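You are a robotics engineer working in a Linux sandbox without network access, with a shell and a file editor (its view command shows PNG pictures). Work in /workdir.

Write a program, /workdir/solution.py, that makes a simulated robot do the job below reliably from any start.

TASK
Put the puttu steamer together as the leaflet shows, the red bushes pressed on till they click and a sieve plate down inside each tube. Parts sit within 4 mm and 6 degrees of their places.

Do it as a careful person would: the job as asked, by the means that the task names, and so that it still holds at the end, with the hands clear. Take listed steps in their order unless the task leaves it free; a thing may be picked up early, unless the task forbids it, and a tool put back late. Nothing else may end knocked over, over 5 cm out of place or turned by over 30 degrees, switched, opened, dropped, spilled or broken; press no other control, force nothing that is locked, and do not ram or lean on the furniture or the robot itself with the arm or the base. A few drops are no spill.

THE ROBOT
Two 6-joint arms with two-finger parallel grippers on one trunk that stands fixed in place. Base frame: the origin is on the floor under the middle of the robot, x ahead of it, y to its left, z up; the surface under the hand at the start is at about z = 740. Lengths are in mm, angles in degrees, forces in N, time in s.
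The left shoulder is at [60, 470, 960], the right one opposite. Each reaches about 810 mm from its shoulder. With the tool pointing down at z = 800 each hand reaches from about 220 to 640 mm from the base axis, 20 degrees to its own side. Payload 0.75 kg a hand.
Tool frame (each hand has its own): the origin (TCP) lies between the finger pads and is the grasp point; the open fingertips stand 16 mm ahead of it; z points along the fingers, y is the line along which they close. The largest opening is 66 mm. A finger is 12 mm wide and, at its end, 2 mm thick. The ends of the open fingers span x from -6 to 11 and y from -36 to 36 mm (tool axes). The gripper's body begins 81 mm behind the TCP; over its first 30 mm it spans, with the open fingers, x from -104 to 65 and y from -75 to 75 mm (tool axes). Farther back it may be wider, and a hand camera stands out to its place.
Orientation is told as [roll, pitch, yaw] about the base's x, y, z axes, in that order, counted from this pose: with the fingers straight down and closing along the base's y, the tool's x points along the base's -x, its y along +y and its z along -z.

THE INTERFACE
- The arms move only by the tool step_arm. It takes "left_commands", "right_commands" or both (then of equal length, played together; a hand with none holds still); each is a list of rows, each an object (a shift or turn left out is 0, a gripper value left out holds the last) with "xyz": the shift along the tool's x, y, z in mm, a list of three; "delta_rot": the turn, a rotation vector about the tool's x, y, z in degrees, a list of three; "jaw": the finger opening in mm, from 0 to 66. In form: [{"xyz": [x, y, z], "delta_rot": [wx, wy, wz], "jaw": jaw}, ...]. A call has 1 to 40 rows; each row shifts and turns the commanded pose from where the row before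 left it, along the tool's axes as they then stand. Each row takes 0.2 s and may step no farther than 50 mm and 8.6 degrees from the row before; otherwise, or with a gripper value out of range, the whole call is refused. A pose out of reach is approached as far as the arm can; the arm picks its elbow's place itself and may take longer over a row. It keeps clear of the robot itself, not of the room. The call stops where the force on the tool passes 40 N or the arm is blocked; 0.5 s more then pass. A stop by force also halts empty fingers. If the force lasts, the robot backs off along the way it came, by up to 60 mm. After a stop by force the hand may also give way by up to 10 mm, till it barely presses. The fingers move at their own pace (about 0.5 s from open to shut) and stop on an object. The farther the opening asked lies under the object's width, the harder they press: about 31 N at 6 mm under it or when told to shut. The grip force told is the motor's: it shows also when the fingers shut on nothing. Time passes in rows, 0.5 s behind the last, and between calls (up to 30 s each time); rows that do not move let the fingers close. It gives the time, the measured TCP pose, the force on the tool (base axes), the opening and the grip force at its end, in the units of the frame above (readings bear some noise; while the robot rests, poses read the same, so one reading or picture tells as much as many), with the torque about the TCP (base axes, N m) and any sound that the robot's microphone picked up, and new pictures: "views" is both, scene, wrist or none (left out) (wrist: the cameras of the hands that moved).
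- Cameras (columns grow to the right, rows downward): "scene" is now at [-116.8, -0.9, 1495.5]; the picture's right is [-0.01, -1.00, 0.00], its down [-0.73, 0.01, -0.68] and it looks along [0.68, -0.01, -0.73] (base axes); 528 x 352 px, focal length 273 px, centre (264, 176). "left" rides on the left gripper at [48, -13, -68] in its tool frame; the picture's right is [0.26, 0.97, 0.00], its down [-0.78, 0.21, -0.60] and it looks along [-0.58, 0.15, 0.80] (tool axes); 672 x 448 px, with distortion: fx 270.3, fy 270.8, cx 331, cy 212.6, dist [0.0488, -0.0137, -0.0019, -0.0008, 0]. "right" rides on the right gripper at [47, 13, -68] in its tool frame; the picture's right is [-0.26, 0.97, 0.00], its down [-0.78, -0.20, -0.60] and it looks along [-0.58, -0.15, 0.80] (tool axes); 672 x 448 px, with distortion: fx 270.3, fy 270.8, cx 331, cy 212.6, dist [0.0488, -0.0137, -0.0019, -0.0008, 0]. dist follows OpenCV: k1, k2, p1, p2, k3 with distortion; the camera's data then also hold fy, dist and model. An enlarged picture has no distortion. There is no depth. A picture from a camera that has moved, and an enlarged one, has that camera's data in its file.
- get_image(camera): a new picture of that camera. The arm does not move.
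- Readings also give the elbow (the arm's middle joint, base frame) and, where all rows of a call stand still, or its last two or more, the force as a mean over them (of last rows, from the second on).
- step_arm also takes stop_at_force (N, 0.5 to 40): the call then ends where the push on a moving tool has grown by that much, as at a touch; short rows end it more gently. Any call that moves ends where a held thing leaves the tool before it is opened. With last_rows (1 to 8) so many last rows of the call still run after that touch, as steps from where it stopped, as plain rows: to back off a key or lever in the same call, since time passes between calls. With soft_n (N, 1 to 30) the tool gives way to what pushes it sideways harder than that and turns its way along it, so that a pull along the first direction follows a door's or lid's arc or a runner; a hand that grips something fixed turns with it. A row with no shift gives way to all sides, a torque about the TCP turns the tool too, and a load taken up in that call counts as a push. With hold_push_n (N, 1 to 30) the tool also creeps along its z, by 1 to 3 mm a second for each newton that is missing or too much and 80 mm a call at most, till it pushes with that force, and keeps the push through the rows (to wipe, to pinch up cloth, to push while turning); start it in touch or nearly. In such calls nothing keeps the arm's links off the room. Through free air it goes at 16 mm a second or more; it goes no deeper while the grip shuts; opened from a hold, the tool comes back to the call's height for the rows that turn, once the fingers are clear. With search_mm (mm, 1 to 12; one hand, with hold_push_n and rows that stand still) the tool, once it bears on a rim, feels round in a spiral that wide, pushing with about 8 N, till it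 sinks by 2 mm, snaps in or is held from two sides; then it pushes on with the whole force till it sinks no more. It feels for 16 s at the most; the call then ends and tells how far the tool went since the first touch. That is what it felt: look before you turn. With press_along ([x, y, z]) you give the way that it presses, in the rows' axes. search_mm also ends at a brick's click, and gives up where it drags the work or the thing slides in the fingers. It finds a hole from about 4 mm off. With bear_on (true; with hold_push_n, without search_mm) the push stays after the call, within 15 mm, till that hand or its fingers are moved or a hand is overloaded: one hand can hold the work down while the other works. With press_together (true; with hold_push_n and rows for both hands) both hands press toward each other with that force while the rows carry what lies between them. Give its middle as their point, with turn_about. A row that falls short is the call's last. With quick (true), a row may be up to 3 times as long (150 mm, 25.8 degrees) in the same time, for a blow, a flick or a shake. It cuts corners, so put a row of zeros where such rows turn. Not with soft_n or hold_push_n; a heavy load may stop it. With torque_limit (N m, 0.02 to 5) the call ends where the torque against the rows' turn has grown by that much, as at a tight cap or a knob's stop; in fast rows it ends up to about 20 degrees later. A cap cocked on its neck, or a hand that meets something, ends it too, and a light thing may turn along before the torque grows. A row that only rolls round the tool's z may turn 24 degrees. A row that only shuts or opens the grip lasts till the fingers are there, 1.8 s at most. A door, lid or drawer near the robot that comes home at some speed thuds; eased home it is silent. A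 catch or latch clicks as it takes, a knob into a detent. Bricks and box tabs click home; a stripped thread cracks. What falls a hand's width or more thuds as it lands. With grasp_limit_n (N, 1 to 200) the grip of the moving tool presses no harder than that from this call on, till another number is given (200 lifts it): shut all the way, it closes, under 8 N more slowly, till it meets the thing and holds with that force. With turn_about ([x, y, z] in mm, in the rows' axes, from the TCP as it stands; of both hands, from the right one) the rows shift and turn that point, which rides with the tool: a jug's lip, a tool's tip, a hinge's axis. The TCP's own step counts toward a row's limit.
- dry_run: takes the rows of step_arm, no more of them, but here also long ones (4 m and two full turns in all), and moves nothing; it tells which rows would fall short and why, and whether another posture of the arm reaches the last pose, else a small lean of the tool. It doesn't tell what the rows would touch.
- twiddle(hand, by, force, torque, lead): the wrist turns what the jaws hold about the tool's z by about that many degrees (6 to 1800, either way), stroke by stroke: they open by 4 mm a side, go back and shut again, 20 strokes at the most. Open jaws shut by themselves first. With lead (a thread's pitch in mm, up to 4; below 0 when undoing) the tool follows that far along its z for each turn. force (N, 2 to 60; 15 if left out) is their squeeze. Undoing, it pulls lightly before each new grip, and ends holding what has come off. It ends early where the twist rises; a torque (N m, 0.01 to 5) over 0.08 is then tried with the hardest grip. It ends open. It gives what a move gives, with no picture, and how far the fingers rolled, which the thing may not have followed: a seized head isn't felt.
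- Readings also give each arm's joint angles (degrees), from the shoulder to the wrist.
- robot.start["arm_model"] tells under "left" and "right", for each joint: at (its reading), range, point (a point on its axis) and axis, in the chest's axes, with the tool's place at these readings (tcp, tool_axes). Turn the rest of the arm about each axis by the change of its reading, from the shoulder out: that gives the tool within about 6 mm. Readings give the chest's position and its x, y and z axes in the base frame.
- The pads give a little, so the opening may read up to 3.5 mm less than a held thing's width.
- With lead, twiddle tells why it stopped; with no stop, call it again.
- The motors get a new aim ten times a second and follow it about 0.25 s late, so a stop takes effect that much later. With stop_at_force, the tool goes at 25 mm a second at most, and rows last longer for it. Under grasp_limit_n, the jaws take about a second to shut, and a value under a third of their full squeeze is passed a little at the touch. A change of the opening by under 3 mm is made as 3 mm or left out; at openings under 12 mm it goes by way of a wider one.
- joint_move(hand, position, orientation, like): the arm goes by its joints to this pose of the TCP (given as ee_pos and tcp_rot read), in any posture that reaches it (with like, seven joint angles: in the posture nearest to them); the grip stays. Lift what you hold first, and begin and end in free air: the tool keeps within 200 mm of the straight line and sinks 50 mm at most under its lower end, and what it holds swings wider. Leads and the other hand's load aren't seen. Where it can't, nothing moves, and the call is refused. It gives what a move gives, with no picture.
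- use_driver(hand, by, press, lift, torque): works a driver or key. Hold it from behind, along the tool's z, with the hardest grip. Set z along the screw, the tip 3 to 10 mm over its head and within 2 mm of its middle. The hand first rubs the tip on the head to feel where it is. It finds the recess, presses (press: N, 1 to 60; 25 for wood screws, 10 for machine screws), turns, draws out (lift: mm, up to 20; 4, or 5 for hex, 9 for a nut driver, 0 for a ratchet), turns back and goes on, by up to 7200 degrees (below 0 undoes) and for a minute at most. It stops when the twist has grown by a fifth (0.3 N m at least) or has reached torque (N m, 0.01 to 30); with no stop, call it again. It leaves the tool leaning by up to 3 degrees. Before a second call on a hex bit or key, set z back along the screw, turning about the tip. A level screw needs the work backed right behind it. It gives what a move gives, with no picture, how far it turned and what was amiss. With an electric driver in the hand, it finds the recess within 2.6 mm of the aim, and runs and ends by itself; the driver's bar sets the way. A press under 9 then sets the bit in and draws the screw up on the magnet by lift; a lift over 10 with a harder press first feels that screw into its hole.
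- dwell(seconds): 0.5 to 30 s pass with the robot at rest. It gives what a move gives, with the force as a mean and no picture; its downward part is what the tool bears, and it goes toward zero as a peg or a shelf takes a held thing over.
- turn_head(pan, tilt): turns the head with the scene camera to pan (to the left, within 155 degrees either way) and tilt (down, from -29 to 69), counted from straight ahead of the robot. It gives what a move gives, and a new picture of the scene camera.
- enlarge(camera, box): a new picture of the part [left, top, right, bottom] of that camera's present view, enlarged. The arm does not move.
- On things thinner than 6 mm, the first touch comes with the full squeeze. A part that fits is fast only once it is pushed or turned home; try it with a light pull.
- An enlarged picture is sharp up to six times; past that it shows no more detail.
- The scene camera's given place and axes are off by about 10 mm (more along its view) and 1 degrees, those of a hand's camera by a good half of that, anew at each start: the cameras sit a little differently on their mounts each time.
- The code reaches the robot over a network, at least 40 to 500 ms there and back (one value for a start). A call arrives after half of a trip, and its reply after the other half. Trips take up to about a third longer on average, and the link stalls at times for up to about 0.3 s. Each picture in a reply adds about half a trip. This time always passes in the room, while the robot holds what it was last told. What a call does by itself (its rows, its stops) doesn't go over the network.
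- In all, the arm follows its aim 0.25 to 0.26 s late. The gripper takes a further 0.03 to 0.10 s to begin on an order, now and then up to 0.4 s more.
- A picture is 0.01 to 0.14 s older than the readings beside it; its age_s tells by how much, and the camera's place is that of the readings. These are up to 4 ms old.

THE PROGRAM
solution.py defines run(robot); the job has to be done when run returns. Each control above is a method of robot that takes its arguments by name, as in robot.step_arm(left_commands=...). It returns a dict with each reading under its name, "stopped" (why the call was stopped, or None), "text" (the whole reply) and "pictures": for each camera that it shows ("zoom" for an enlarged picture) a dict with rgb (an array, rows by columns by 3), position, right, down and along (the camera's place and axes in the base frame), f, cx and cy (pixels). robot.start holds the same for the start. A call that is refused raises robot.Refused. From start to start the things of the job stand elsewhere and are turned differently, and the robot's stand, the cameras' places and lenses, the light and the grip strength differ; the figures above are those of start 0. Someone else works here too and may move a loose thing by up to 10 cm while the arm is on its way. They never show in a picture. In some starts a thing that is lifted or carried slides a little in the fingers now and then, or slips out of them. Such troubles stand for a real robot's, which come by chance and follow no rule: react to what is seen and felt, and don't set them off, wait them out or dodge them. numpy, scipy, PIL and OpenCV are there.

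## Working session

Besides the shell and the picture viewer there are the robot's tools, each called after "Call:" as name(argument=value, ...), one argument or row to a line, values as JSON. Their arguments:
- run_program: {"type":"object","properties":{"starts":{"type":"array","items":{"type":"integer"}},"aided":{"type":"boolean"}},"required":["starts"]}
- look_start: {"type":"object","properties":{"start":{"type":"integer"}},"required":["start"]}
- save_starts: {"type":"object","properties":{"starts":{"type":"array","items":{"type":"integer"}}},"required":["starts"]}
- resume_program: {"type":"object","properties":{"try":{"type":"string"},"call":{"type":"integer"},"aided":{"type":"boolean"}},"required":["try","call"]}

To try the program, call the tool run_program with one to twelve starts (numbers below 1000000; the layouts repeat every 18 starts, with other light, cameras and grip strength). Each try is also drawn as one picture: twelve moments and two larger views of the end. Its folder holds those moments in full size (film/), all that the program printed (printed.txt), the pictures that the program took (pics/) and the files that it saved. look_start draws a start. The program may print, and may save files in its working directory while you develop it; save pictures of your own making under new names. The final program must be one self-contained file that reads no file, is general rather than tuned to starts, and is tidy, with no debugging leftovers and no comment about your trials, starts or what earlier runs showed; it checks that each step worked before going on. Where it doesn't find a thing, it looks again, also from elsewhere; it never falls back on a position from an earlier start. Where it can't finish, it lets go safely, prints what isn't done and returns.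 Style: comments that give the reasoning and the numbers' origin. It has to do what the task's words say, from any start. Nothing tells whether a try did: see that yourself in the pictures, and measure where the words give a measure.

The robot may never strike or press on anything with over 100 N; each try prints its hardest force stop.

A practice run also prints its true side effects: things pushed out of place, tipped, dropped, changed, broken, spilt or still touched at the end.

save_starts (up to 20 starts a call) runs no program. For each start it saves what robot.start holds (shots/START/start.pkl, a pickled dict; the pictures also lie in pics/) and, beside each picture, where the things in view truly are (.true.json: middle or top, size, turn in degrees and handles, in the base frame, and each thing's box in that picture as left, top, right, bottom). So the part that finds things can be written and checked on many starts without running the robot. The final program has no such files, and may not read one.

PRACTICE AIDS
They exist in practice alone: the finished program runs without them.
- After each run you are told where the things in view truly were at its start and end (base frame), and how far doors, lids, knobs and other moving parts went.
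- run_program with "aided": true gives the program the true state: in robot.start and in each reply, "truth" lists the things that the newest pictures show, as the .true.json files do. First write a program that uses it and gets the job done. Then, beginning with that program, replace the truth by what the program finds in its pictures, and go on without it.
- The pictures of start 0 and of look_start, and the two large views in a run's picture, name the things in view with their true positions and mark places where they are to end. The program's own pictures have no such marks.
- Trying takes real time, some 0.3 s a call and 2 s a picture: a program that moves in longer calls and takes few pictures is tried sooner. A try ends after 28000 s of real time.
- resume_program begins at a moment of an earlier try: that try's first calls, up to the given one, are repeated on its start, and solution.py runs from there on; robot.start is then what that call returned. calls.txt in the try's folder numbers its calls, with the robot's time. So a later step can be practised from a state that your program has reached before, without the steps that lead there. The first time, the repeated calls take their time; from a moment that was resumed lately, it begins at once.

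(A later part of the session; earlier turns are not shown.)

```bash
cd /workdir && cat dev/src/90_run.py dev/src/60_arm.py
```

```text
# -------------------------------------------------------------------------------------- the job

# The leaflet's steps: which part goes on which, and where.
STEPS = ((LID, POT, [MIDDLE]), (BUSH, LID, NOZZLES), (TUBE, BUSH, [MIDDLE]), (SIEVE, TUBE, [MIDDLE]),
         (CAP, TUBE, [MIDDLE]))
# Where to aim when a part keeps landing on the rim of its seat, along and across the hand.
AIMS = ((0, 0), (0, 0), (2, 0), (-2, 0), (0, 2), (0, -2))
PATIENCE = 12  # moves and troubles per part: all the aims, a new grip, and some to spare


def part_in(scene, shape, seat):
    return next((part for part in scene.on(seat.base) if part.shape is shape
                 and np.allclose(part.seat.local, seat.local)), None)


def next_step(scene):
    """The next shape and seat to be done, far seats first so that the near parts hide nothing."""
    for shape, base_shape, spots in STEPS:
        seats = [Seat(base, pose((*at, HANDLING[shape.name].seat)))
                 for base in scene.of(base_shape) for at in spots]
        for seat in sorted(seats, key=lambda seat: (not part_in(scene, shape, seat), -seat.pose()[0, 3])):
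            part = part_in(scene, shape, seat)
            if not (part and part.home):
                return shape, seat
    return None


def seek_in_seat(body, shape, seat):
    """A part that slipped out over its seat may have landed in it."""
    scene, (x, y, z) = body.scene, seat.pose()[:3, 3]
    views = body.look(scene=room_around(seat.pose()))
    for _, place in scene.scan(views[0], shape, (x - 3, x + 3, y - 3, y + 3), 0.5, height=z)[:1]:
        part = Thing(scene, shape, place, on_table(0))
        put_in(scene, part, seat, place)
        before = scene.snapshot()
        sight = scene.fit_doubting(views, [(part, ASKEW, part)])[part]
        debug("in seat?", shape.name, sight)
        if sight.share < 0.5:
            scene.restore(before)
            scene.forget(part)


def seek(body):
    """Looks the table over with the head, and seeks what is missing then also with the hands."""
    scene = body.scene
    body.park()
    view = body.table_view()
    sights = scene.fit([view])
    for lid in scene.of(LID):
        if lid in scene.seated() and sights[lid].gone:
            follow_pot(scene, view, lid)
            sights = scene.fit([view])
    forget_unseen(scene, sights)
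    detect(scene, view, TABLE_BOX, spread=4)
    scene.fit([view], search=False)
    step = next_step(scene)
    if step and step[0] in scene.missing() and not part_in(scene, *step):
        seek_in_seat(body, *step)
    seek_by_hand(body)
    if scene.missing():
        raise Trouble(f"a {scene.missing()[0].name} is not found")


def spot_for_held(body, arm):
    """The best place on the table for what the arm holds."""
    spots = [Seat(None, place) for arms in (body.arms.values(), [arm])
             for place in free_spots(body, arm.held, arms)]
    if not spots:
        raise Trouble("there is no room on the table")
    return spots[np.argmin([stance_to_leave(arm, spot).cost + 0.3 * rank
                            for rank, spot in enumerate(spots)])]


def advance(body, shape, seat):
    """Brings a part one move nearer to being home in the seat."""
    scene = body.scene
    arm = next((arm for arm in body.arms.values() if arm.held), None)
    part = arm.held if arm else part_in(scene, shape, seat)
    if arm:  # an earlier try at leaving it failed
        arm.misses += 1
        if part.shape is shape and arm.misses < len(AIMS) and stance_to_leave(arm, seat).cost < 25:
            leave(body, arm, seat, AIMS[arm.misses])
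        else:
            leave(body, arm, spot_for_held(body, arm))
    elif not part:
        body.park()
        parts = [part for part in scene.loose() if part.shape is shape]
        astray = [part for part in parts if part.pose()[2, 3] > TABLE + 30]  # askew on the seat
        part, arm, tilt, goal = choose_route(body, astray or parts, seat)
        take(body, arm, part, tilt)
        leave(body, arm, goal)
    elif shape is BUSH and not part.clicked:
        press(body, part)
    else:  # it is in its seat, but was not checked there or has come into doubt
        body.park()
        check_seated(body, body.arms["left" if seat.pose()[1, 3] > 0 else "right"], part)
    part.home = part in scene.seated() and (part.clicked or part.shape is not BUSH)
    for arm in body.arms.values():
        arm.trying = None


def review(body):
    """Looks the steamer over with the hands away. What seems off is to be checked once more."""
    scene, parts = body.scene, body.scene.seated()
    body.park()
    views = body.look(scene=np.vstack([room_around(part.pose()) for part in parts]))
    sights = scene.fit_doubting(views, [(part, ASKEW, part) for part in parts])
    debug("review", [(part.shape.name, round(sights[part].share, 2), int(sights[part].due)) for part in parts])
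    for part in parts:
        part.home = not sights[part].gone and sits_right(part)


def recover(body, trouble):
    """Finds out what the hands still hold after a trouble, and draws them up."""
    print(trouble)
    debug("TROUBLE", trouble)
    with suppress(Trouble):
        body.call(body.robot.dwell, seconds=1)  # emptied fingers need the time to shut
        for arm in body.arms.values():
            if arm.held and not arm.grips(arm.held):
                body.scene.forget(arm.held)
                arm.held = None
            tool, arm.trying = arm.trying, None
            if tool is not None:
                arm.failed.append(tool)
                if not arm.held:
                    arm.set_jaw(min(body.jaws[arm.side] + 15, OPEN))
                if np.linalg.norm(arm.tool()[:2, 3] - tool[:2, 3]) < 30:
                    arm.rise(40)


def assemble(body):
    """Works through the steps till all parts are home, or one of them has used up the patience."""
    scene, lost, most_home, idle = body.scene, False, 0, 0
    while idle < PATIENCE:
        try:
            if lost or scene.missing():
                seek(body)
                lost = False
            if scene.known_table is None:
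                scene.known_table = cv2.convexHull(
                    np.float32([part.pose()[:2, 3] for part in scene.loose()]))
            if not next_step(scene):
                review(body)
            step = next_step(scene)
            if not step:
                return
            advance(body, *step)
        except Trouble as trouble:
            lost = lost or isinstance(trouble, Lost)
            recover(body, trouble)
        home = sum(part.home for part in scene.seated())
        idle, most_home = (0, home) if home > most_home else (idle + 1, most_home)


def withdraw(body):
    """Puts down what is still held, and takes the hands away."""
    body.scene.wanted = ()  # a missing part must not keep the hands off the table now
    for arm, _ in product(body.arms.values(), range(3)):
        try:
            if arm.held:
                leave(body, arm, spot_for_held(body, arm))
            arm.park()
        except Trouble as trouble:
            recover(body, trouble)


def run(robot):
    body = Body(robot)
    try:
        calibrate(body, survey(body))
        seek_by_hand(body)
        assemble(body)
    except Trouble as trouble:
        recover(body, trouble)
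    withdraw(body)
    home = [part.shape.name for part in body.scene.seated() if part.home]
    undone = [f"{shape.name} ({count - home.count(shape.name)} of {count})" for shape, count in KIT
              if shape is not POT and home.count(shape.name) < count]
    print("not in place: " + ", ".join(undone) if undone else "the steamer is put together")
    report(body)


# -------------------------------------------------------------------------------------- moving

class Arm:
    """Moves one arm. Its methods take and give true poses, as the scene has them calibrated."""

    # The soft joints follow their commands with friction. Each stays put while its command is
    # within PLAY of it, apart from a droop under the weight; both were read off slow sweeps.
    PLAY = np.array([0.13, 0.95, 0.35, 0.15, 0.2, 0.15])
    DROOP = np.array([0, -1.1, -0.2, 0, -0.3, 0])
    # In N m per radian, from the force that the robot read while it pressed.
    STIFFNESS = np.array([200, 200, 200, 60, 100, 10])
    HELD_UP = 3.5  # in free air the closed loop follows within 3 mm

    def __init__(self, body, side):
        self.body, self.side, self.scene = body, side, body.scene
        self.grip = self.scene.grips[side]
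        self.aim = None  # the commanded pose in the robot's own terms, where it is known
        self.droop = self.DROOP
        self.held, self.misses = None, 0  # the part in the hand, and how often it was offered up
        self.trying, self.failed = None, []  # the tool pose aimed at, and those that did not work

    def tool(self, joints=None):
        joints = self.body.joints[self.side] if joints is None else joints
        return self.scene.tools[self.side].pose({self.side: joints})

    def joints_for(self, tool):
        """The joint readings at which the tool truly has this pose."""
        joints = wanted = read_joints(self.side, tool)
        for _ in range(3):
            joints = joints + wanted - read_joints(self.side, self.tool(joints))
        return joints

    def planner(self, jaw=None, without=(), loaded=True):
        """A planner for the arm as it is now, with what it holds."""
        body, load = self.body, None
        if self.held and loaded:
            load = outline_balls(self.held.shape)
            load[:, :3] = carry(self.in_hand(), load[:, :3])
        obstacles = Obstacles(self.scene, body.joints, body.jaws, self.side, [self.held, *without])
        return Planner(self, obstacles, body.jaws[self.side] if jaw is None else jaw, load)

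    def in_hand(self):
        return self.grip.local @ self.held.local

    def grips(self, part):
        return abs(self.body.jaws[self.side] - HANDLING[part.shape.name].width) < 3.5

    def play(self, rows, **options):
        for first in range(0, len(rows), 40):
            reply = self.body.call(self.body.robot.step_arm,
                                   **{f"{self.side}_commands": rows[first:first + 40]}, **options)
            if reply["stopped"] or "out of reach" in reply["text"]:
                self.aim = None
                raise Trouble(f"the {self.side} arm stopped: {reply['stopped'] or 'out of reach'}")
            if self.held and not self.grips(self.held):
                self.aim = None
                raise Trouble(f"the {self.held.shape.name} slipped out of the fingers")

    def anchor(self):
        """Rows count from the commanded pose, which no reading tells; a joint move sets it."""
        joints = self.body.joints[self.side]
        self.aim = read_tool(self.side, joints + self.droop)
        angles = Rotation.from_matrix(self.aim[:3, :3] @ FINGERS_DOWN).as_euler("xyz", True)
        self.body.call(self.body.robot.joint_move, hand=self.side, position=self.aim[:3, 3].tolist(),
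                       orientation=angles.tolist(), like=np.insert(joints, 2, 0).tolist())

    def command(self, postures):
        """Commands the joints through these readings."""
        if self.aim is None:
            self.anchor()
        rows = []
        for joints in postures:
            aim = read_tool(self.side, joints + self.droop)
            move = inverse(self.aim) @ aim
            shift, spin = move[:3, 3], turn_vector(move[:3, :3])
            count = int(max(np.linalg.norm(shift) / 32, np.linalg.norm(spin) / 8.4)) + 1
            rows += [{"xyz": (shift @ turn(spin * n / count) / count).tolist(),
                      "delta_rot": (spin / count).tolist()} for n in range(count)]
            self.aim = aim
        self.play(rows)

    def travel(self, goal, margin=30):
        planner, start = self.planner(), self.tool()
        tools = planner.way(start, goal, margin) or planner.way(start, goal, 0.6 * margin)
        if not tools:
            raise Trouble(f"no free way for the {self.side} arm")
        self.command([self.joints_for(tool) for tool in tools])

    def track(self, tool, point, gain=0.6):
        """One step in closed loop to a pose nearby: each joint is commanded past its goal by its
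        play, and what it then lacks is laid to its droop. Gives how far a point of the tool is off."""
        before, wanted = self.body.joints[self.side], self.joints_for(tool)
        posture = wanted + self.PLAY * np.clip((wanted - before) / 0.1, -1, 1)
        self.command([posture])
        expected = np.clip(before, posture - self.PLAY, posture + self.PLAY)
        self.droop = self.droop + gain * (expected - self.body.joints[self.side])
        trace("track", self, tool, point, before, wanted, posture)
        return carry(self.tool(), point) - carry(tool, point)

    def height_over(self, tool, point):
        return (carry(self.tool(), point) - carry(tool, point))[2]

    def close_in(self, tool, point, gate, within):
        """Lowers the tool till it is gate over a pose, and point within so much of the vertical.
        Steps that all go down keep the shoulder on one side of its play, where it follows well."""
        height, extra = self.height_over(tool, point), 0
        while extra < 6:
            extra += height <= gate
            height -= 0.4 if extra else np.clip(0.3 * (height - gate), 2, 20)
            error = self.track(raised(tool, height), point)
            if height <= gate and np.hypot(*error[:2]) < within:
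                break
        return height

    def sink(self, tool, point, heights):
        """Goes on down through these heights till the tool is held up. Gives the height it has.
        A joint that merely sticks comes loose when the step is repeated."""
        for height in heights:
            if all(self.track(raised(tool, height), point, gain=0.35)[2] > self.HELD_UP
                   for _ in range(3)):
                break
        return self.height_over(tool, point)

    def push(self, touch, point, force):
        """From the posture touch, presses a point of the tool straight down. Each joint is
        commanded as far as its share of the load takes; a plain shift would also push sideways."""
        heights = [carry(self.tool(touch + step), point)[2] for step in 0.01 * np.eye(7, 6)]
        levers = np.degrees(np.subtract(heights[:6], heights[6]) / 0.01) / 1000  # m per radian
        give = np.degrees(-force * levers / self.STIFFNESS)
        self.command([touch + give + self.PLAY * np.clip(give / 0.3, -1, 1)] * 2)

    def rise(self, height):
        """Straight up, slowly at first while the joints turn round in their play."""
        start, risen = self.tool(), 0
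        while risen < height:
            risen = min(risen + np.clip(risen, 4, 20), height)
            self.track(raised(start, risen), 0 * Z)

    def set_jaw(self, opening, **options):
        self.play([{"jaw": float(opening)}], **options)

    def park(self):
        """High beside the table, out of the head camera's view and of the other arm's way."""
        goal = tool_at((250, 0.96 * SHOULDERS[self.side][1], 1130), 0, 0)
        if np.linalg.norm(self.tool()[:3, 3] - goal[:3, 3]) > 60:
            self.travel(goal, margin=50)

    def viewpoint(self, target, distance, swing, tilt):
        """The tool pose from which the hand camera has target just beyond the fingertips."""
        tool = tool_at(0 * Z, bearing(target - SHOULDERS[self.side]) + swing, tilt)
        seen = carry(tool @ self.scene.cameras[self.side].local, distance * unit(Z - 0.3 * Y))
        return pose(target - seen) @ tool

    def face(self, points, distance):
        """Goes to where the hand camera has most of these points in sight, and the arm hides few
        of them from the head. Tells if it could."""
        body, planner, options = self.body, self.planner(), []
        for swing, tilt in product(range(-150, 151, 30), range(-30, 41, 14)):
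            tool = self.viewpoint(points.mean(0), distance, swing, tilt)
            if planner.clear(tool, 40, slack=-5):
                joints = {**body.joints, self.side: self.joints_for(tool)}
                from_hand, from_head = (
                    self.scene.hidden(joints, body.jaws, self.scene.cameras[camera].pose(joints)[:3, 3],
                                      points).mean() for camera in (self.side, "scene"))
                way = np.linalg.norm(joints[self.side] - body.joints[self.side])
                if from_hand < 0.75:
                    options.append((from_hand + from_head / 2 + way / 1000, tool))
        for _, tool in sorted(options, key=lambda option: option[0])[:3]:
            with suppress(Trouble):
                self.travel(tool, margin=40)
                return True
        return False


class Body:
    """The robot's latest readings, its arms and its cameras."""

    def __init__(self, robot):
        self.robot, self.handled = robot, None  # the part that a click would come from
        self.note(robot.start)
        # Table and parts fill the head camera's picture from this tilt.
        reply = self.call(robot.turn_head, pan=0, tilt=45)
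        pictures = {**robot.start["pictures"], **reply["pictures"]}
        self.scene = Scene(camera_pose(pictures["scene"]), {
            side: inverse(self.read_pose(robot.start, side)) @ camera_pose(pictures[side])
            for side in SIDES})
        self.lenses = {name: View(picture, name, self.joints, self.jaws)
                       for name, picture in pictures.items()}
        self.arms = {side: Arm(self, side) for side in SIDES}

    @staticmethod
    def read_pose(reply, side):
        rotation = Rotation.from_euler("xyz", reply[f"{side}_tcp_rot"], degrees=True).as_matrix()
        return pose(reply[f"{side}_ee_pos"], rotation @ FINGERS_DOWN)

    def note(self, reply):
        self.joints = {side: read_joints(side, self.read_pose(reply, side)) for side in SIDES}
        self.jaws = {side: reply[f"{side}_gripper_width"] for side in SIDES}

    def call(self, control, **arguments):
        try:
            reply = control(**arguments)
        except self.robot.Refused as refusal:
            raise Trouble(f"the robot refused: {refusal}") from refusal
        self.note(reply)
        if self.handled and any(word in str(reply.get("heard")) for word in ("snap", "click")):
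            self.handled.clicked = True
        return reply

    def park(self):
        for arm in self.arms.values():
            arm.park()

    def box_around(self, camera, points):
        """The part of a camera's picture that shows these points, at most sixfold enlarged."""
        lens = self.lenses[camera]
        pixels = lens.project(carry(inverse(self.scene.cameras[camera].pose(self.joints)), points))
        half = lens.size / 2 * np.clip((np.ptp(pixels, axis=0) / lens.size).max(), 1 / 6, 1)
        middle = np.clip((pixels.min(0) + pixels.max(0)) / 2, half, lens.size - half)
        return [*(middle - half).tolist(), *(middle + half).tolist()]

    def look(self, **wishes):
        """Views by camera name: of the given points, enlarged, or the whole picture for None."""
        self.call(self.robot.dwell, seconds=0.5)
        before = self.joints
        pictures = {camera: self.robot.get_image(camera=camera)["pictures"][camera] if points is None
                    else self.robot.enlarge(camera=camera,
                                            box=self.box_around(camera, points))["pictures"]["zoom"]
                    for camera, points in wishes.items()}
        # The arms creep for seconds after a move, so each picture gets readings in between.
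        self.call(self.robot.dwell, seconds=0.5)
        shares = np.arange(1, len(pictures) + 1) / (len(pictures) + 3)
        return [View(picture, camera, {side: before[side] + share * (self.joints[side] - before[side])
                                       for side in SIDES}, self.jaws)
                for (camera, picture), share in zip(pictures.items(), shares)]

    def table_view(self):
        """The head camera's picture, pieced together from fourfold enlargements of the table."""
        lens = self.lenses["scene"]
        corners = np.array(list(product(TABLE_BOX[:2], TABLE_BOX[2:], [TABLE])) + [(650, 0, 1000)])
        pixels = lens.project(carry(inverse(self.scene.cameras["scene"].pose()), corners))
        width, height = (lens.size // 4).tolist()
        top = int(np.clip(pixels[:, 1].min(), 0, height))
        rows = min(int(np.ptp(pixels[:, 1]) / height) + 1, 3)
        tiles = [[self.robot.enlarge(camera="scene", box=[u, v, u + width, v + height])["pictures"]["zoom"]
                  for u in range(0, 4 * width, width)] for v in range(top, top + rows * height, height)]
        whole = np.vstack([np.hstack([tile["rgb"] for tile in row]) for row in tiles])
        return View({**tiles[0][0], "rgb": whole}, "scene", self.joints, self.jaws)
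```

```bash
cd /workdir && cat dev/src/10_base.py dev/src/50_plan.py dev/src/70_survey.py
```

```text
"""Puts the puttu steamer together in the leaflet's order: lid, bushes, tubes, sieves, caps.

The parts fit with under 2 mm of play, while the arms' readings are off by degrees. So the
program first calibrates arms and cameras on the parts themselves, by fitting the parts' known
edges to pictures, and keeps refining that fit. Before each fitting it measures the held part
and its seat in the same pictures, lowers the part in closed loop, and then checks the result.

Units are mm, degrees and N. A pose is a 4 x 4 matrix, in the base frame unless told otherwise.
"""
from collections import namedtuple
from contextlib import suppress
from itertools import product

import cv2
import numpy as np
from scipy.spatial.distance import cdist
from scipy.spatial.transform import Rotation


class Trouble(Exception):
    """A step did not work out; the caller draws back and tries anew."""


class Lost(Trouble):
    """What a step was to build on is not to be seen; the whole table needs a new look."""


# ------------------------------------------------------------------------------------ geometry

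X, Y, Z = np.eye(3)


def turn(vector):
    """Rotation matrix of a rotation vector in degrees."""
    return cv2.Rodrigues(np.radians(vector, dtype=float))[0]


def turn_vector(rotation):
    return Rotation.from_matrix(rotation).as_rotvec(degrees=True)


def pose(position=(0, 0, 0), rotation=None):
    matrix = np.eye(4)
    matrix[:3, 3] = position
    if rotation is not None:
        matrix[:3, :3] = rotation
    return matrix


def inverse(matrix):
    return pose(-matrix[:3, 3] @ matrix[:3, :3], matrix[:3, :3].T)


def raised(matrix, height):
    return pose(height * Z) @ matrix


def carry(matrix, points):
    return points @ matrix[:3, :3].T + matrix[:3, 3]


def lean_of(matrix):
    """Angle between a pose's z axis and the vertical."""
    return np.degrees(np.arccos(np.clip(matrix[2, 2], -1, 1)))


def bearing(vector):
    return np.degrees(np.arctan2(vector[1], vector[0]))


def wrap(angle):
    return (angle + 180) % 360 - 180


def unit(vectors):
    return vectors / (np.linalg.norm(vectors, axis=-1, keepdims=True) + 1e-12)


# ----------------------------------------------------------------------------------- the robot

TABLE = 740.0
DECK_FRONT, DECK_TOP = 175.0, 833.0  # the plate that the arms stand on
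SIDES = ("left", "right")
SHOULDERS = {"left": np.array([60.0, 470, 960]), "right": np.array([60.0, -470, 960])}
FINGERS_DOWN = np.diag([-1.0, 1, -1])
# From arm_model, with all joints at zero: each joint's axis, the link behind it and its range.
# The model's third joint is fixed and left out here.
AXES = (-Z, Y, Y, -Z, Y, -Z)
LINKS = (0 * Z, 59.5 * X + 300 * Z, 300 * Z, 0 * Z, 0 * Z, 199.75 * Z)
# The ranges are drawn in: off the stops, off the folded elbow that brings the hand to the shoulder,
# and off the stretched elbow and the straight wrist, where the joints move much for little way.
RANGES = np.array([(-166, 166), (-95, 66), (30, 147), (-150, 150), (14, 116), (-166, 166)])
OPEN = 66.0


def tool_at(position, yaw, tilt, lean=0.0):
    """Tool pose with the fingers tilted from straight down toward the bearing yaw."""
    return pose(position, turn(yaw * Z) @ turn(-tilt * Y) @ turn(lean * X) @ FINGERS_DOWN)


def angles_of(tool):
    """Yaw, tilt and lean, as tool_at takes them."""
    return Rotation.from_matrix(tool[:3, :3] @ FINGERS_DOWN).as_euler("ZYX", True) * (1, -1, 1)


def read_tool(side, joints):
    """The tool pose that the robot reads at these joint readings."""
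    matrix = pose(SHOULDERS[side])
    for axis, link, angle in zip(AXES, LINKS, joints):
        matrix = matrix @ pose(rotation=turn(angle * axis)) @ pose(link)
    return matrix


def read_joints(side, tool):
    """Inverse of read_tool, elbow up. Out of reach it gives the stretched arm."""
    wrist = carry(tool, -LINKS[5]) - SHOULDERS[side]
    upper, fore, span = np.linalg.norm([LINKS[1], LINKS[2], wrist], axis=1)
    cosines = np.array([upper**2 - fore**2, fore**2 - upper**2]) + span**2
    inner, outer = np.degrees(np.arccos(np.clip(cosines / (2 * span) / (upper, fore), -1, 1)))
    slope = bearing([wrist[2], np.hypot(*wrist[:2])])
    waist = -bearing(wrist)
    shoulder = slope - inner - bearing(LINKS[1][::-2])
    hand = (turn(-waist * Z) @ turn((slope + outer) * Y)).T @ tool[:3, :3]
    return np.array([waist, shoulder, slope + outer - shoulder, -bearing(hand[:, 2]),
                     lean_of(hand), -bearing(hand[2] * (-1, 1, 1))])


def leeway(joints):
    """How far each joint is from the nearer end of its range. The shoulder's degrees count
    threefold: far parts need it so near its stop that it has little to spare."""
    return (np.ptp(RANGES, axis=1) / 2 - np.abs(joints - RANGES.mean(1))) * (1, 3, 1, 1, 1, 1)


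def hand_balls(jaw):
    """Balls (x, y, z, radius) that fill the hand, in the tool frame; sizes as seen from the side."""
    balls = []
    for z, radius in ((14.5, 1.5), (10, 2), (4, 3), (-4, 4.6), (-15, 6.6), (-30, 9.5),
                      (-48, 10.5), (-66, 10.5)):
        half = min(26, 4.5 + 0.44 * (16 - z)) - radius  # the fingers flare toward their roots
        balls += [(3.5 + x * half, y * (jaw / 2 + radius), z, radius)
                  for x, y in product((-1, -0.33, 0.33, 1), (-1, 1))]
    balls += [(x, y, -87, 14) for x, y in product((-16, 2, 20), range(-63, 64, 21))]  # rail
    balls += [(53, y, -81, 14) for y in (-15, 15)]  # hand camera
    balls += [(x, y, z, 18) for (x, z), y in product(((-89, -108), (-68, -117), (-45, -118)),
                                                     (-9, 9))]  # block across from the camera
    balls += [(-10, 0, -113, 25), (0, 0, -150, 38), (0, 0, -180, 36), (0, 0, -205, 36)]  # wrist
    return np.array(balls)


def arm_balls(side, joints, tool, hand):
    """The hand's balls at that tool pose, and those of forearm and upper arm."""
    shoulder = SHOULDERS[side]
    elbow = shoulder + turn(-joints[0] * Z) @ turn(joints[1] * Y) @ LINKS[1]
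    links = np.vstack([np.linspace(carry(tool, -LINKS[5]), elbow, 11),
                       np.linspace(elbow, shoulder, 8)])
    radii = np.r_[hand[:, 3], np.full(10, 33), np.full(9, 48)]
    return np.c_[np.vstack([carry(tool, hand[:, :3]), links]), radii]


# ------------------------------------------------------------------------------- keeping clear

class Obstacles:
    """All that one arm has to keep off, as upright hollow cylinders, boxes and balls."""

    def __init__(self, scene, joints, jaws, side, without=()):
        rings = [(pose((*shoulder[:2], 0)), 0, 70, DECK_TOP, 990) for shoulder in SHOULDERS.values()]
        # (pose, low corner, high corner): the deck, the table, the trunk and the wall to the right.
        # While a part is missing, it may stand anywhere on the table.
        floor = TABLE + max([size_of(shape)[1] for shape in scene.missing()], default=0)
        boxes = [(np.eye(4), (-400, -650, DECK_TOP - 60), (DECK_FRONT, 650, DECK_TOP)),
                 (np.eye(4), (0, -2000, 0), (2000, 2000, floor)),
                 (np.eye(4), (-400, -280, 0), (20, 280, 2000)),
                 (np.eye(4), (0, -2000, 0), (2000, -650, 2000))]
        for thing in scene.things:
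            if thing in without:
                continue
            place = thing.pose(joints)
            rings += [(place @ pose((*at, 0)), *sizes) for at, *sizes in thing.shape.bulk]
            if thing.shape is LEAFLET:
                board = place @ pose(rotation=turn(bearing(BOARD_TOP[::-2]) * Y))
                half, length = BOARD_WIDTH / 2 + 5, np.linalg.norm(BOARD_TOP)
                boxes += [(board, (-5, -half, 0), (60, half, length + 5)),
                          (place, (BOARD_TOP[0] / 2, -half, 0), (BOARD_DEPTH, half, BOARD_TOP[2] / 2))]
        self.ring_frames, self.box_frames = (np.array([inverse(one[0]) for one in group])
                                             for group in (rings, boxes))
        inner, outer, low, high = np.transpose([ring[1:] for ring in rings])
        inner = np.where(inner > 0, inner, -outer)
        self.ring_low, self.ring_high = np.c_[inner, low][:, None], np.c_[outer, high][:, None]
        self.box_low, self.box_high = (np.array([box[n] for box in boxes])[:, None] for n in (1, 2))
        self.loose_top = max([floor] + [TABLE + size_of(thing.shape)[1] for thing in scene.loose()])
        self.count = len(boxes) + len(rings) + 1
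        other = other_side(side)
        self.other_arm = scene.robot_balls(other, joints, jaws[other])

    def gaps(self, balls):
        """The gap between the balls and each obstacle: the deck's first, the other arm's last."""
        in_rings, in_boxes = (balls[:, :3] @ frames[:, :3, :3].transpose(0, 2, 1) + frames[:, None, :3, 3]
                              for frames in (self.ring_frames, self.box_frames))
        in_rings = np.dstack([np.hypot(in_rings[..., 0], in_rings[..., 1]), in_rings[..., 2]])
        gaps = []
        for points, low, high in ((in_boxes, self.box_low, self.box_high),
                                  (in_rings, self.ring_low, self.ring_high)):
            beyond = np.maximum(low - points, points - high)
            distance = np.linalg.norm(np.maximum(beyond, 0), axis=2) + np.minimum(beyond.max(2), 0)
            gaps.append((distance - balls[:, 3]).min(1))
        between = cdist(balls[:, :3], self.other_arm[:, :3]) - balls[:, 3:] - self.other_arm[:, 3]
        return np.r_[gaps[0], gaps[1], between.min() - 20]  # the robot wants room between its arms


def other_side(side):
    return SIDES[side == "left"]


def outline_balls(shape):
    """Small balls on the outside of a part, in its own frame."""
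    return np.array([(*(at + outer * turn(angle * Z)[:2, 0]), height, 1)
                     for at, _, outer, low, high in shape.bulk
                     for angle in np.linspace(0, 360, int(6 + outer / 3), False)
                     for height in np.linspace(low, high, int(2 + (high - low) / 50))])


class Planner:
    """Finds the ways of one arm, with the given opening and load, among the obstacles."""

    def __init__(self, arm, obstacles, jaw, load=None):
        self.arm, self.obstacles = arm, obstacles
        self.hand = hand_balls(jaw) if load is None else np.vstack([hand_balls(jaw), load])

    def gaps(self, tool, slack=0):
        """The gaps at a tool pose, or None if the joints would pass their ranges plus slack."""
        joints = self.arm.joints_for(tool)
        if leeway(joints).min() < -slack:
            return None
        side = self.arm.side
        gaps = self.obstacles.gaps(arm_balls(side, joints, tool, self.hand)[:-8])
        if gaps[0] < 60:
            # The robot itself keeps up to 10 mm off its deck, and goes by its readings for that.
            as_read = arm_balls(side, joints, read_tool(side, joints), self.hand)[:-8]
            gaps[0] = min(gaps[0], self.obstacles.gaps(as_read)[0] - 10)
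        return gaps

    def gaps_over(self, tool, heights):
        """The least gaps at these heights over a tool pose, or None if one is out of range."""
        gaps = []
        for height in heights:
            gaps.append(self.gaps(raised(tool, height)))
            if gaps[-1] is None:
                return None
        return np.min(gaps, axis=0)

    def margins(self, margin):
        """That margin to all but the deck, to which the gap has one already."""
        return np.r_[8, np.full(self.obstacles.count - 1, margin)]

    def clear(self, tool, margin, slack=0):
        gaps = self.gaps(tool, slack)
        return gaps is not None and (gaps >= margin).all()

    def polar(self, tool):
        """Reach, bearing, height and the tool's angles, about the shoulder. Straight lines in
        these terms are the arm's natural arcs, and keep a held part upright."""
        offset = tool[:3, 3] - SHOULDERS[self.arm.side]
        yaw, tilt, lean = angles_of(tool)
        return np.array([np.hypot(*offset[:2]), bearing(offset), tool[2, 3],
                         wrap(yaw - bearing(offset)), tilt, lean])

    def leg(self, start, end):
        """Tool poses from start to end, both polar, at most 28 mm and 7 degrees apart."""
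        reach, swing, rise, yaw, tilt, lean = end - start
        length = np.linalg.norm([reach, np.radians(swing) * max(start[0], end[0]), rise])
        count = int(max(length / 28, np.linalg.norm([swing + yaw, tilt, lean]) / 7)) + 1
        shoulder = SHOULDERS[self.arm.side] * (1, 1, 0)
        return [tool_at(shoulder + turn(swing * Z) @ (reach, 0, height), swing + yaw, tilt, lean)
                for reach, swing, height, yaw, tilt, lean in np.linspace(start, end, count + 1)[1:]]

    def way(self, start, goal, margin):
        """Tool poses that lead from start to goal with margin, or as much as the ends have; or None."""
        ends = [self.gaps(start, slack=180), self.gaps(goal, slack=5)]
        if ends[1] is None:
            return None
        margins = np.minimum(margin, np.min(ends, axis=0) - 1)
        first, last = self.polar(start), self.polar(goal)
        # Loose parts may have been moved unseen, so a way that passes over them all is best.
        hang = max((self.hand[:, 3] - self.hand[:, :3] @ tool[2, :3]).max() for tool in (start, goal))
        for stops in self.detours(first, last, self.obstacles.loose_top + hang + 25):
            stops = [first, *stops, last]
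            tools = [tool for a, b in zip(stops, stops[1:]) for tool in self.leg(a, b)]
            # Every fourth pose first: most ways that fail, fail over a stretch.
            if all(self.clear(tool, margins, slack=8) for n in (2, 0, 1, 3) for tool in tools[n::4]):
                return tools
        return None

    @staticmethod
    def detours(first, last, cruise):
        low = min(first[2], last[2])
        if low > cruise or np.abs(first - last)[:2].max() < 3:
            yield []
        heights = sorted(np.arange(low + 15, 1230, 30), key=lambda z: abs(z - cruise) + 500 * (z < cruise))
        for height, nearer in product(heights, (0, 50, 120)):
            yield [np.r_[end[0] - nearer * (end[0] > 400), end[1], max(end[2], height), end[3:]]
                   for end in (first, last)]
        yield []
        random = np.random.default_rng(0)
        for _ in range(300):
            yield [first + share * (last - first) + random.normal((-20, 0, 70, 0, 0, 0),
                                                                  (70, 12, 60, 15, 0, 0))
                   for share in np.sort(random.uniform(-0.2, 1.2, 2)).clip(0, 1)]


# ---------------------------------------------------------------------------- finding the parts

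TABLE_BOX = (190, 800, -620, 680)  # what either arm can reach of the table
SURE = 0.6  # the share of its edges that a part has to show to count as found


def is_free(scene, shape, position, joints, only=None):
    """Whether that shape could stand there, among the things that are known to be on the table."""
    for thing in scene.of(only) if only else scene.things:
        offset = carry(inverse(thing.pose(joints)), position)
        if thing.shape is LEAFLET:
            # Its drawings look like parts that stand behind it.
            if offset[0] > -15 and abs(offset[1]) < BOARD_WIDTH / 2 + 15:
                return False
        elif thing.parent is None and np.hypot(*offset[:2]) < 0.9 * (
                size_of(thing.shape)[0] + size_of(shape)[0]):
            return False
    return True


def detect(scene, view, box, spread):
    """Adds to the scene those missing parts that the view shows standing in the box."""
    step = 4 if view.camera == "scene" else 2.5  # in either about 2 px, the edge maps' leeway
    eye, found = scene.cameras[view.camera].pose(view.joints)[:3, 3], []
    for shape in scene.missing():
        round_shape = shape._replace(patches=[one for one in shape.patches if one[0].at == MIDDLE])
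        for share, place in scene.scan(view, round_shape, box, step, yaws=[0])[:30]:
            x, y = place[:2, 3]
            if share > 0.6 * SURE:
                closer = scene.scan(view, shape, (x - 6, x + 6, y - 6, y + 6), 1)
                found += [(share, shape, place) for share, place in closer[:1] if share > SURE]
    # The surest first: one part's edges may pass for another's, on its place or behind it.
    for share, shape, place in sorted(found, key=lambda one: -one[0]):
        top = carry(place, size_of(shape)[1] * (shape is not SIEVE) * Z[None])
        if (shape in scene.missing() and is_free(scene, shape, place[:3, 3], view.joints)
                and not scene.hidden(view.joints, view.jaws, eye, top)[0]):
            debug("detect", view.camera, shape.name, round(float(share), 2), place[:2, 3].round())
            Thing(scene, shape, place, on_table(spread, yaw=5 * (shape is LID)))


def survey(body):
    """Finds leaflet and parts with the head camera, which is not yet calibrated."""
    body.park()
    overview, = body.look(scene=None)
    _, place = body.scene.scan(overview, LEAFLET, (450, 830, -400, 600), 8)[0]
    Thing(body.scene, LEAFLET, place, on_table(30, yaw=5))
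    view = body.table_view()
    detect(body.scene, view, TABLE_BOX, spread=30)
    return view


def seek_by_hand(body):
    """Sweeps the table with the hand cameras till no part is missing, beginning with the strip
    that the deck hides from the head."""
    for x, y in product((230, 400, 570), (570, 400, 230, 60, -110, -280, -450)):
        if not body.scene.missing():
            break
        arm = body.arms["left" if y > 0 else "right"]
        body.arms[other_side(arm.side)].park()
        if arm.face(np.array(list(product((x - 25, x + 25), (y - 60, y + 60), [TABLE + 10]))), 330):
            view, = body.look(**{arm.side: None})
            detect(body.scene, view, (max(x - 110, TABLE_BOX[0]), x + 110, y - 120, y + 120), spread=4)
            body.scene.fit([view])


def forget_unseen(scene, sights):
    """Drops the parts that should have shown in a fit and did not, unless they bear others."""
    for part in scene.loose() + scene.seated():
        if sights[part].gone and not scene.on(part):
            debug("unseen", part.shape.name, part.pose()[:2, 3].round(), sights[part])
            scene.forget(part)


def follow_pot(scene, view, lid):
    """The pot may have been moved with all that is on it: seeks it by the rim of its lid."""
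    x, y, z = lid.pose()[:3, 3]
    share, place = scene.scan(view, LID._replace(patches=LID.patches[:1]),
                              (x - 120, x + 120, y - 120, y + 120), 4, yaws=[0], height=z)[0]
    debug("pot moved", share, place[:3, 3] - (x, y, z))
    if share > 0.6 * SURE:  # tubes may hide a third of it
        moved = pose(place[:3, 3] - (x, y, z)) @ lid.parent.local
        scene.put(lid.parent, None, moved, on_table(4, yaw=10))


def calibration_poses(arm, count):
    """Poses from which the hand camera has several parts in sight, with the joints as far apart
    as may be, so that the error of each can be told from the others'."""
    parts = np.array([thing.pose()[:3, 3] + 30 * Z for thing in arm.scene.things
                      if thing.shape is not LEAFLET])
    planner, lens, options = arm.planner(), arm.body.lenses[arm.side], []
    for target, distance, swing, tilt in product(parts, (240, 380), (-110, -50, 0, 50, 110),
                                                 (-30, -5, 25)):
        tool = arm.viewpoint(target, distance, swing, tilt)
        seen = carry(inverse(tool @ arm.scene.cameras[arm.side].local), parts)
        pixels = lens.project(seen)
        # The fingers fill the lower half of the picture, and far parts tell little.
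        sights = (lens.inside(pixels) & (pixels[:, 1] < lens.centre[1]) & (seen[:, 2] > 0)
                  & (np.linalg.norm(seen, axis=1) < 520)).sum()
        if sights >= 3 and planner.clear(tool, 55, slack=-8):  # the arm may yet be 40 mm off
            options.append((sights, tool, arm.joints_for(tool) * (3, 2, 2, 1.5, 1.5, 0.7)))
    if not options:
        raise Trouble(f"the {arm.side} hand's camera has too few parts in reach")
    chosen = [max(options, key=lambda option: option[0])]
    while len(chosen) < count:
        chosen.append(max(options, key=lambda option: min(option[0], 6) ** 0.5 * min(
            np.linalg.norm(option[2] - other[2]) for other in chosen)))
    return [tool for _, tool, _ in chosen]


def calibrate(body, table_view):
    scene, views = body.scene, [table_view]
    start = scene.snapshot()
    scene.fit(views, search=False)
    for side, arm in body.arms.items():
        arm.set_jaw(OPEN)
        for tool in calibration_poses(arm, 10):
            with suppress(Trouble):  # the other poses will do
                arm.travel(tool, margin=50)
                views += body.look(**{side: None})
                scene.fit(views[-1:], fingers=True)
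        arm.park()
    # The first views were weighed while the estimate was still far off; weigh all once more.
    forget_unseen(scene, scene.fit(views, search=False, fingers=True, since=start))
```

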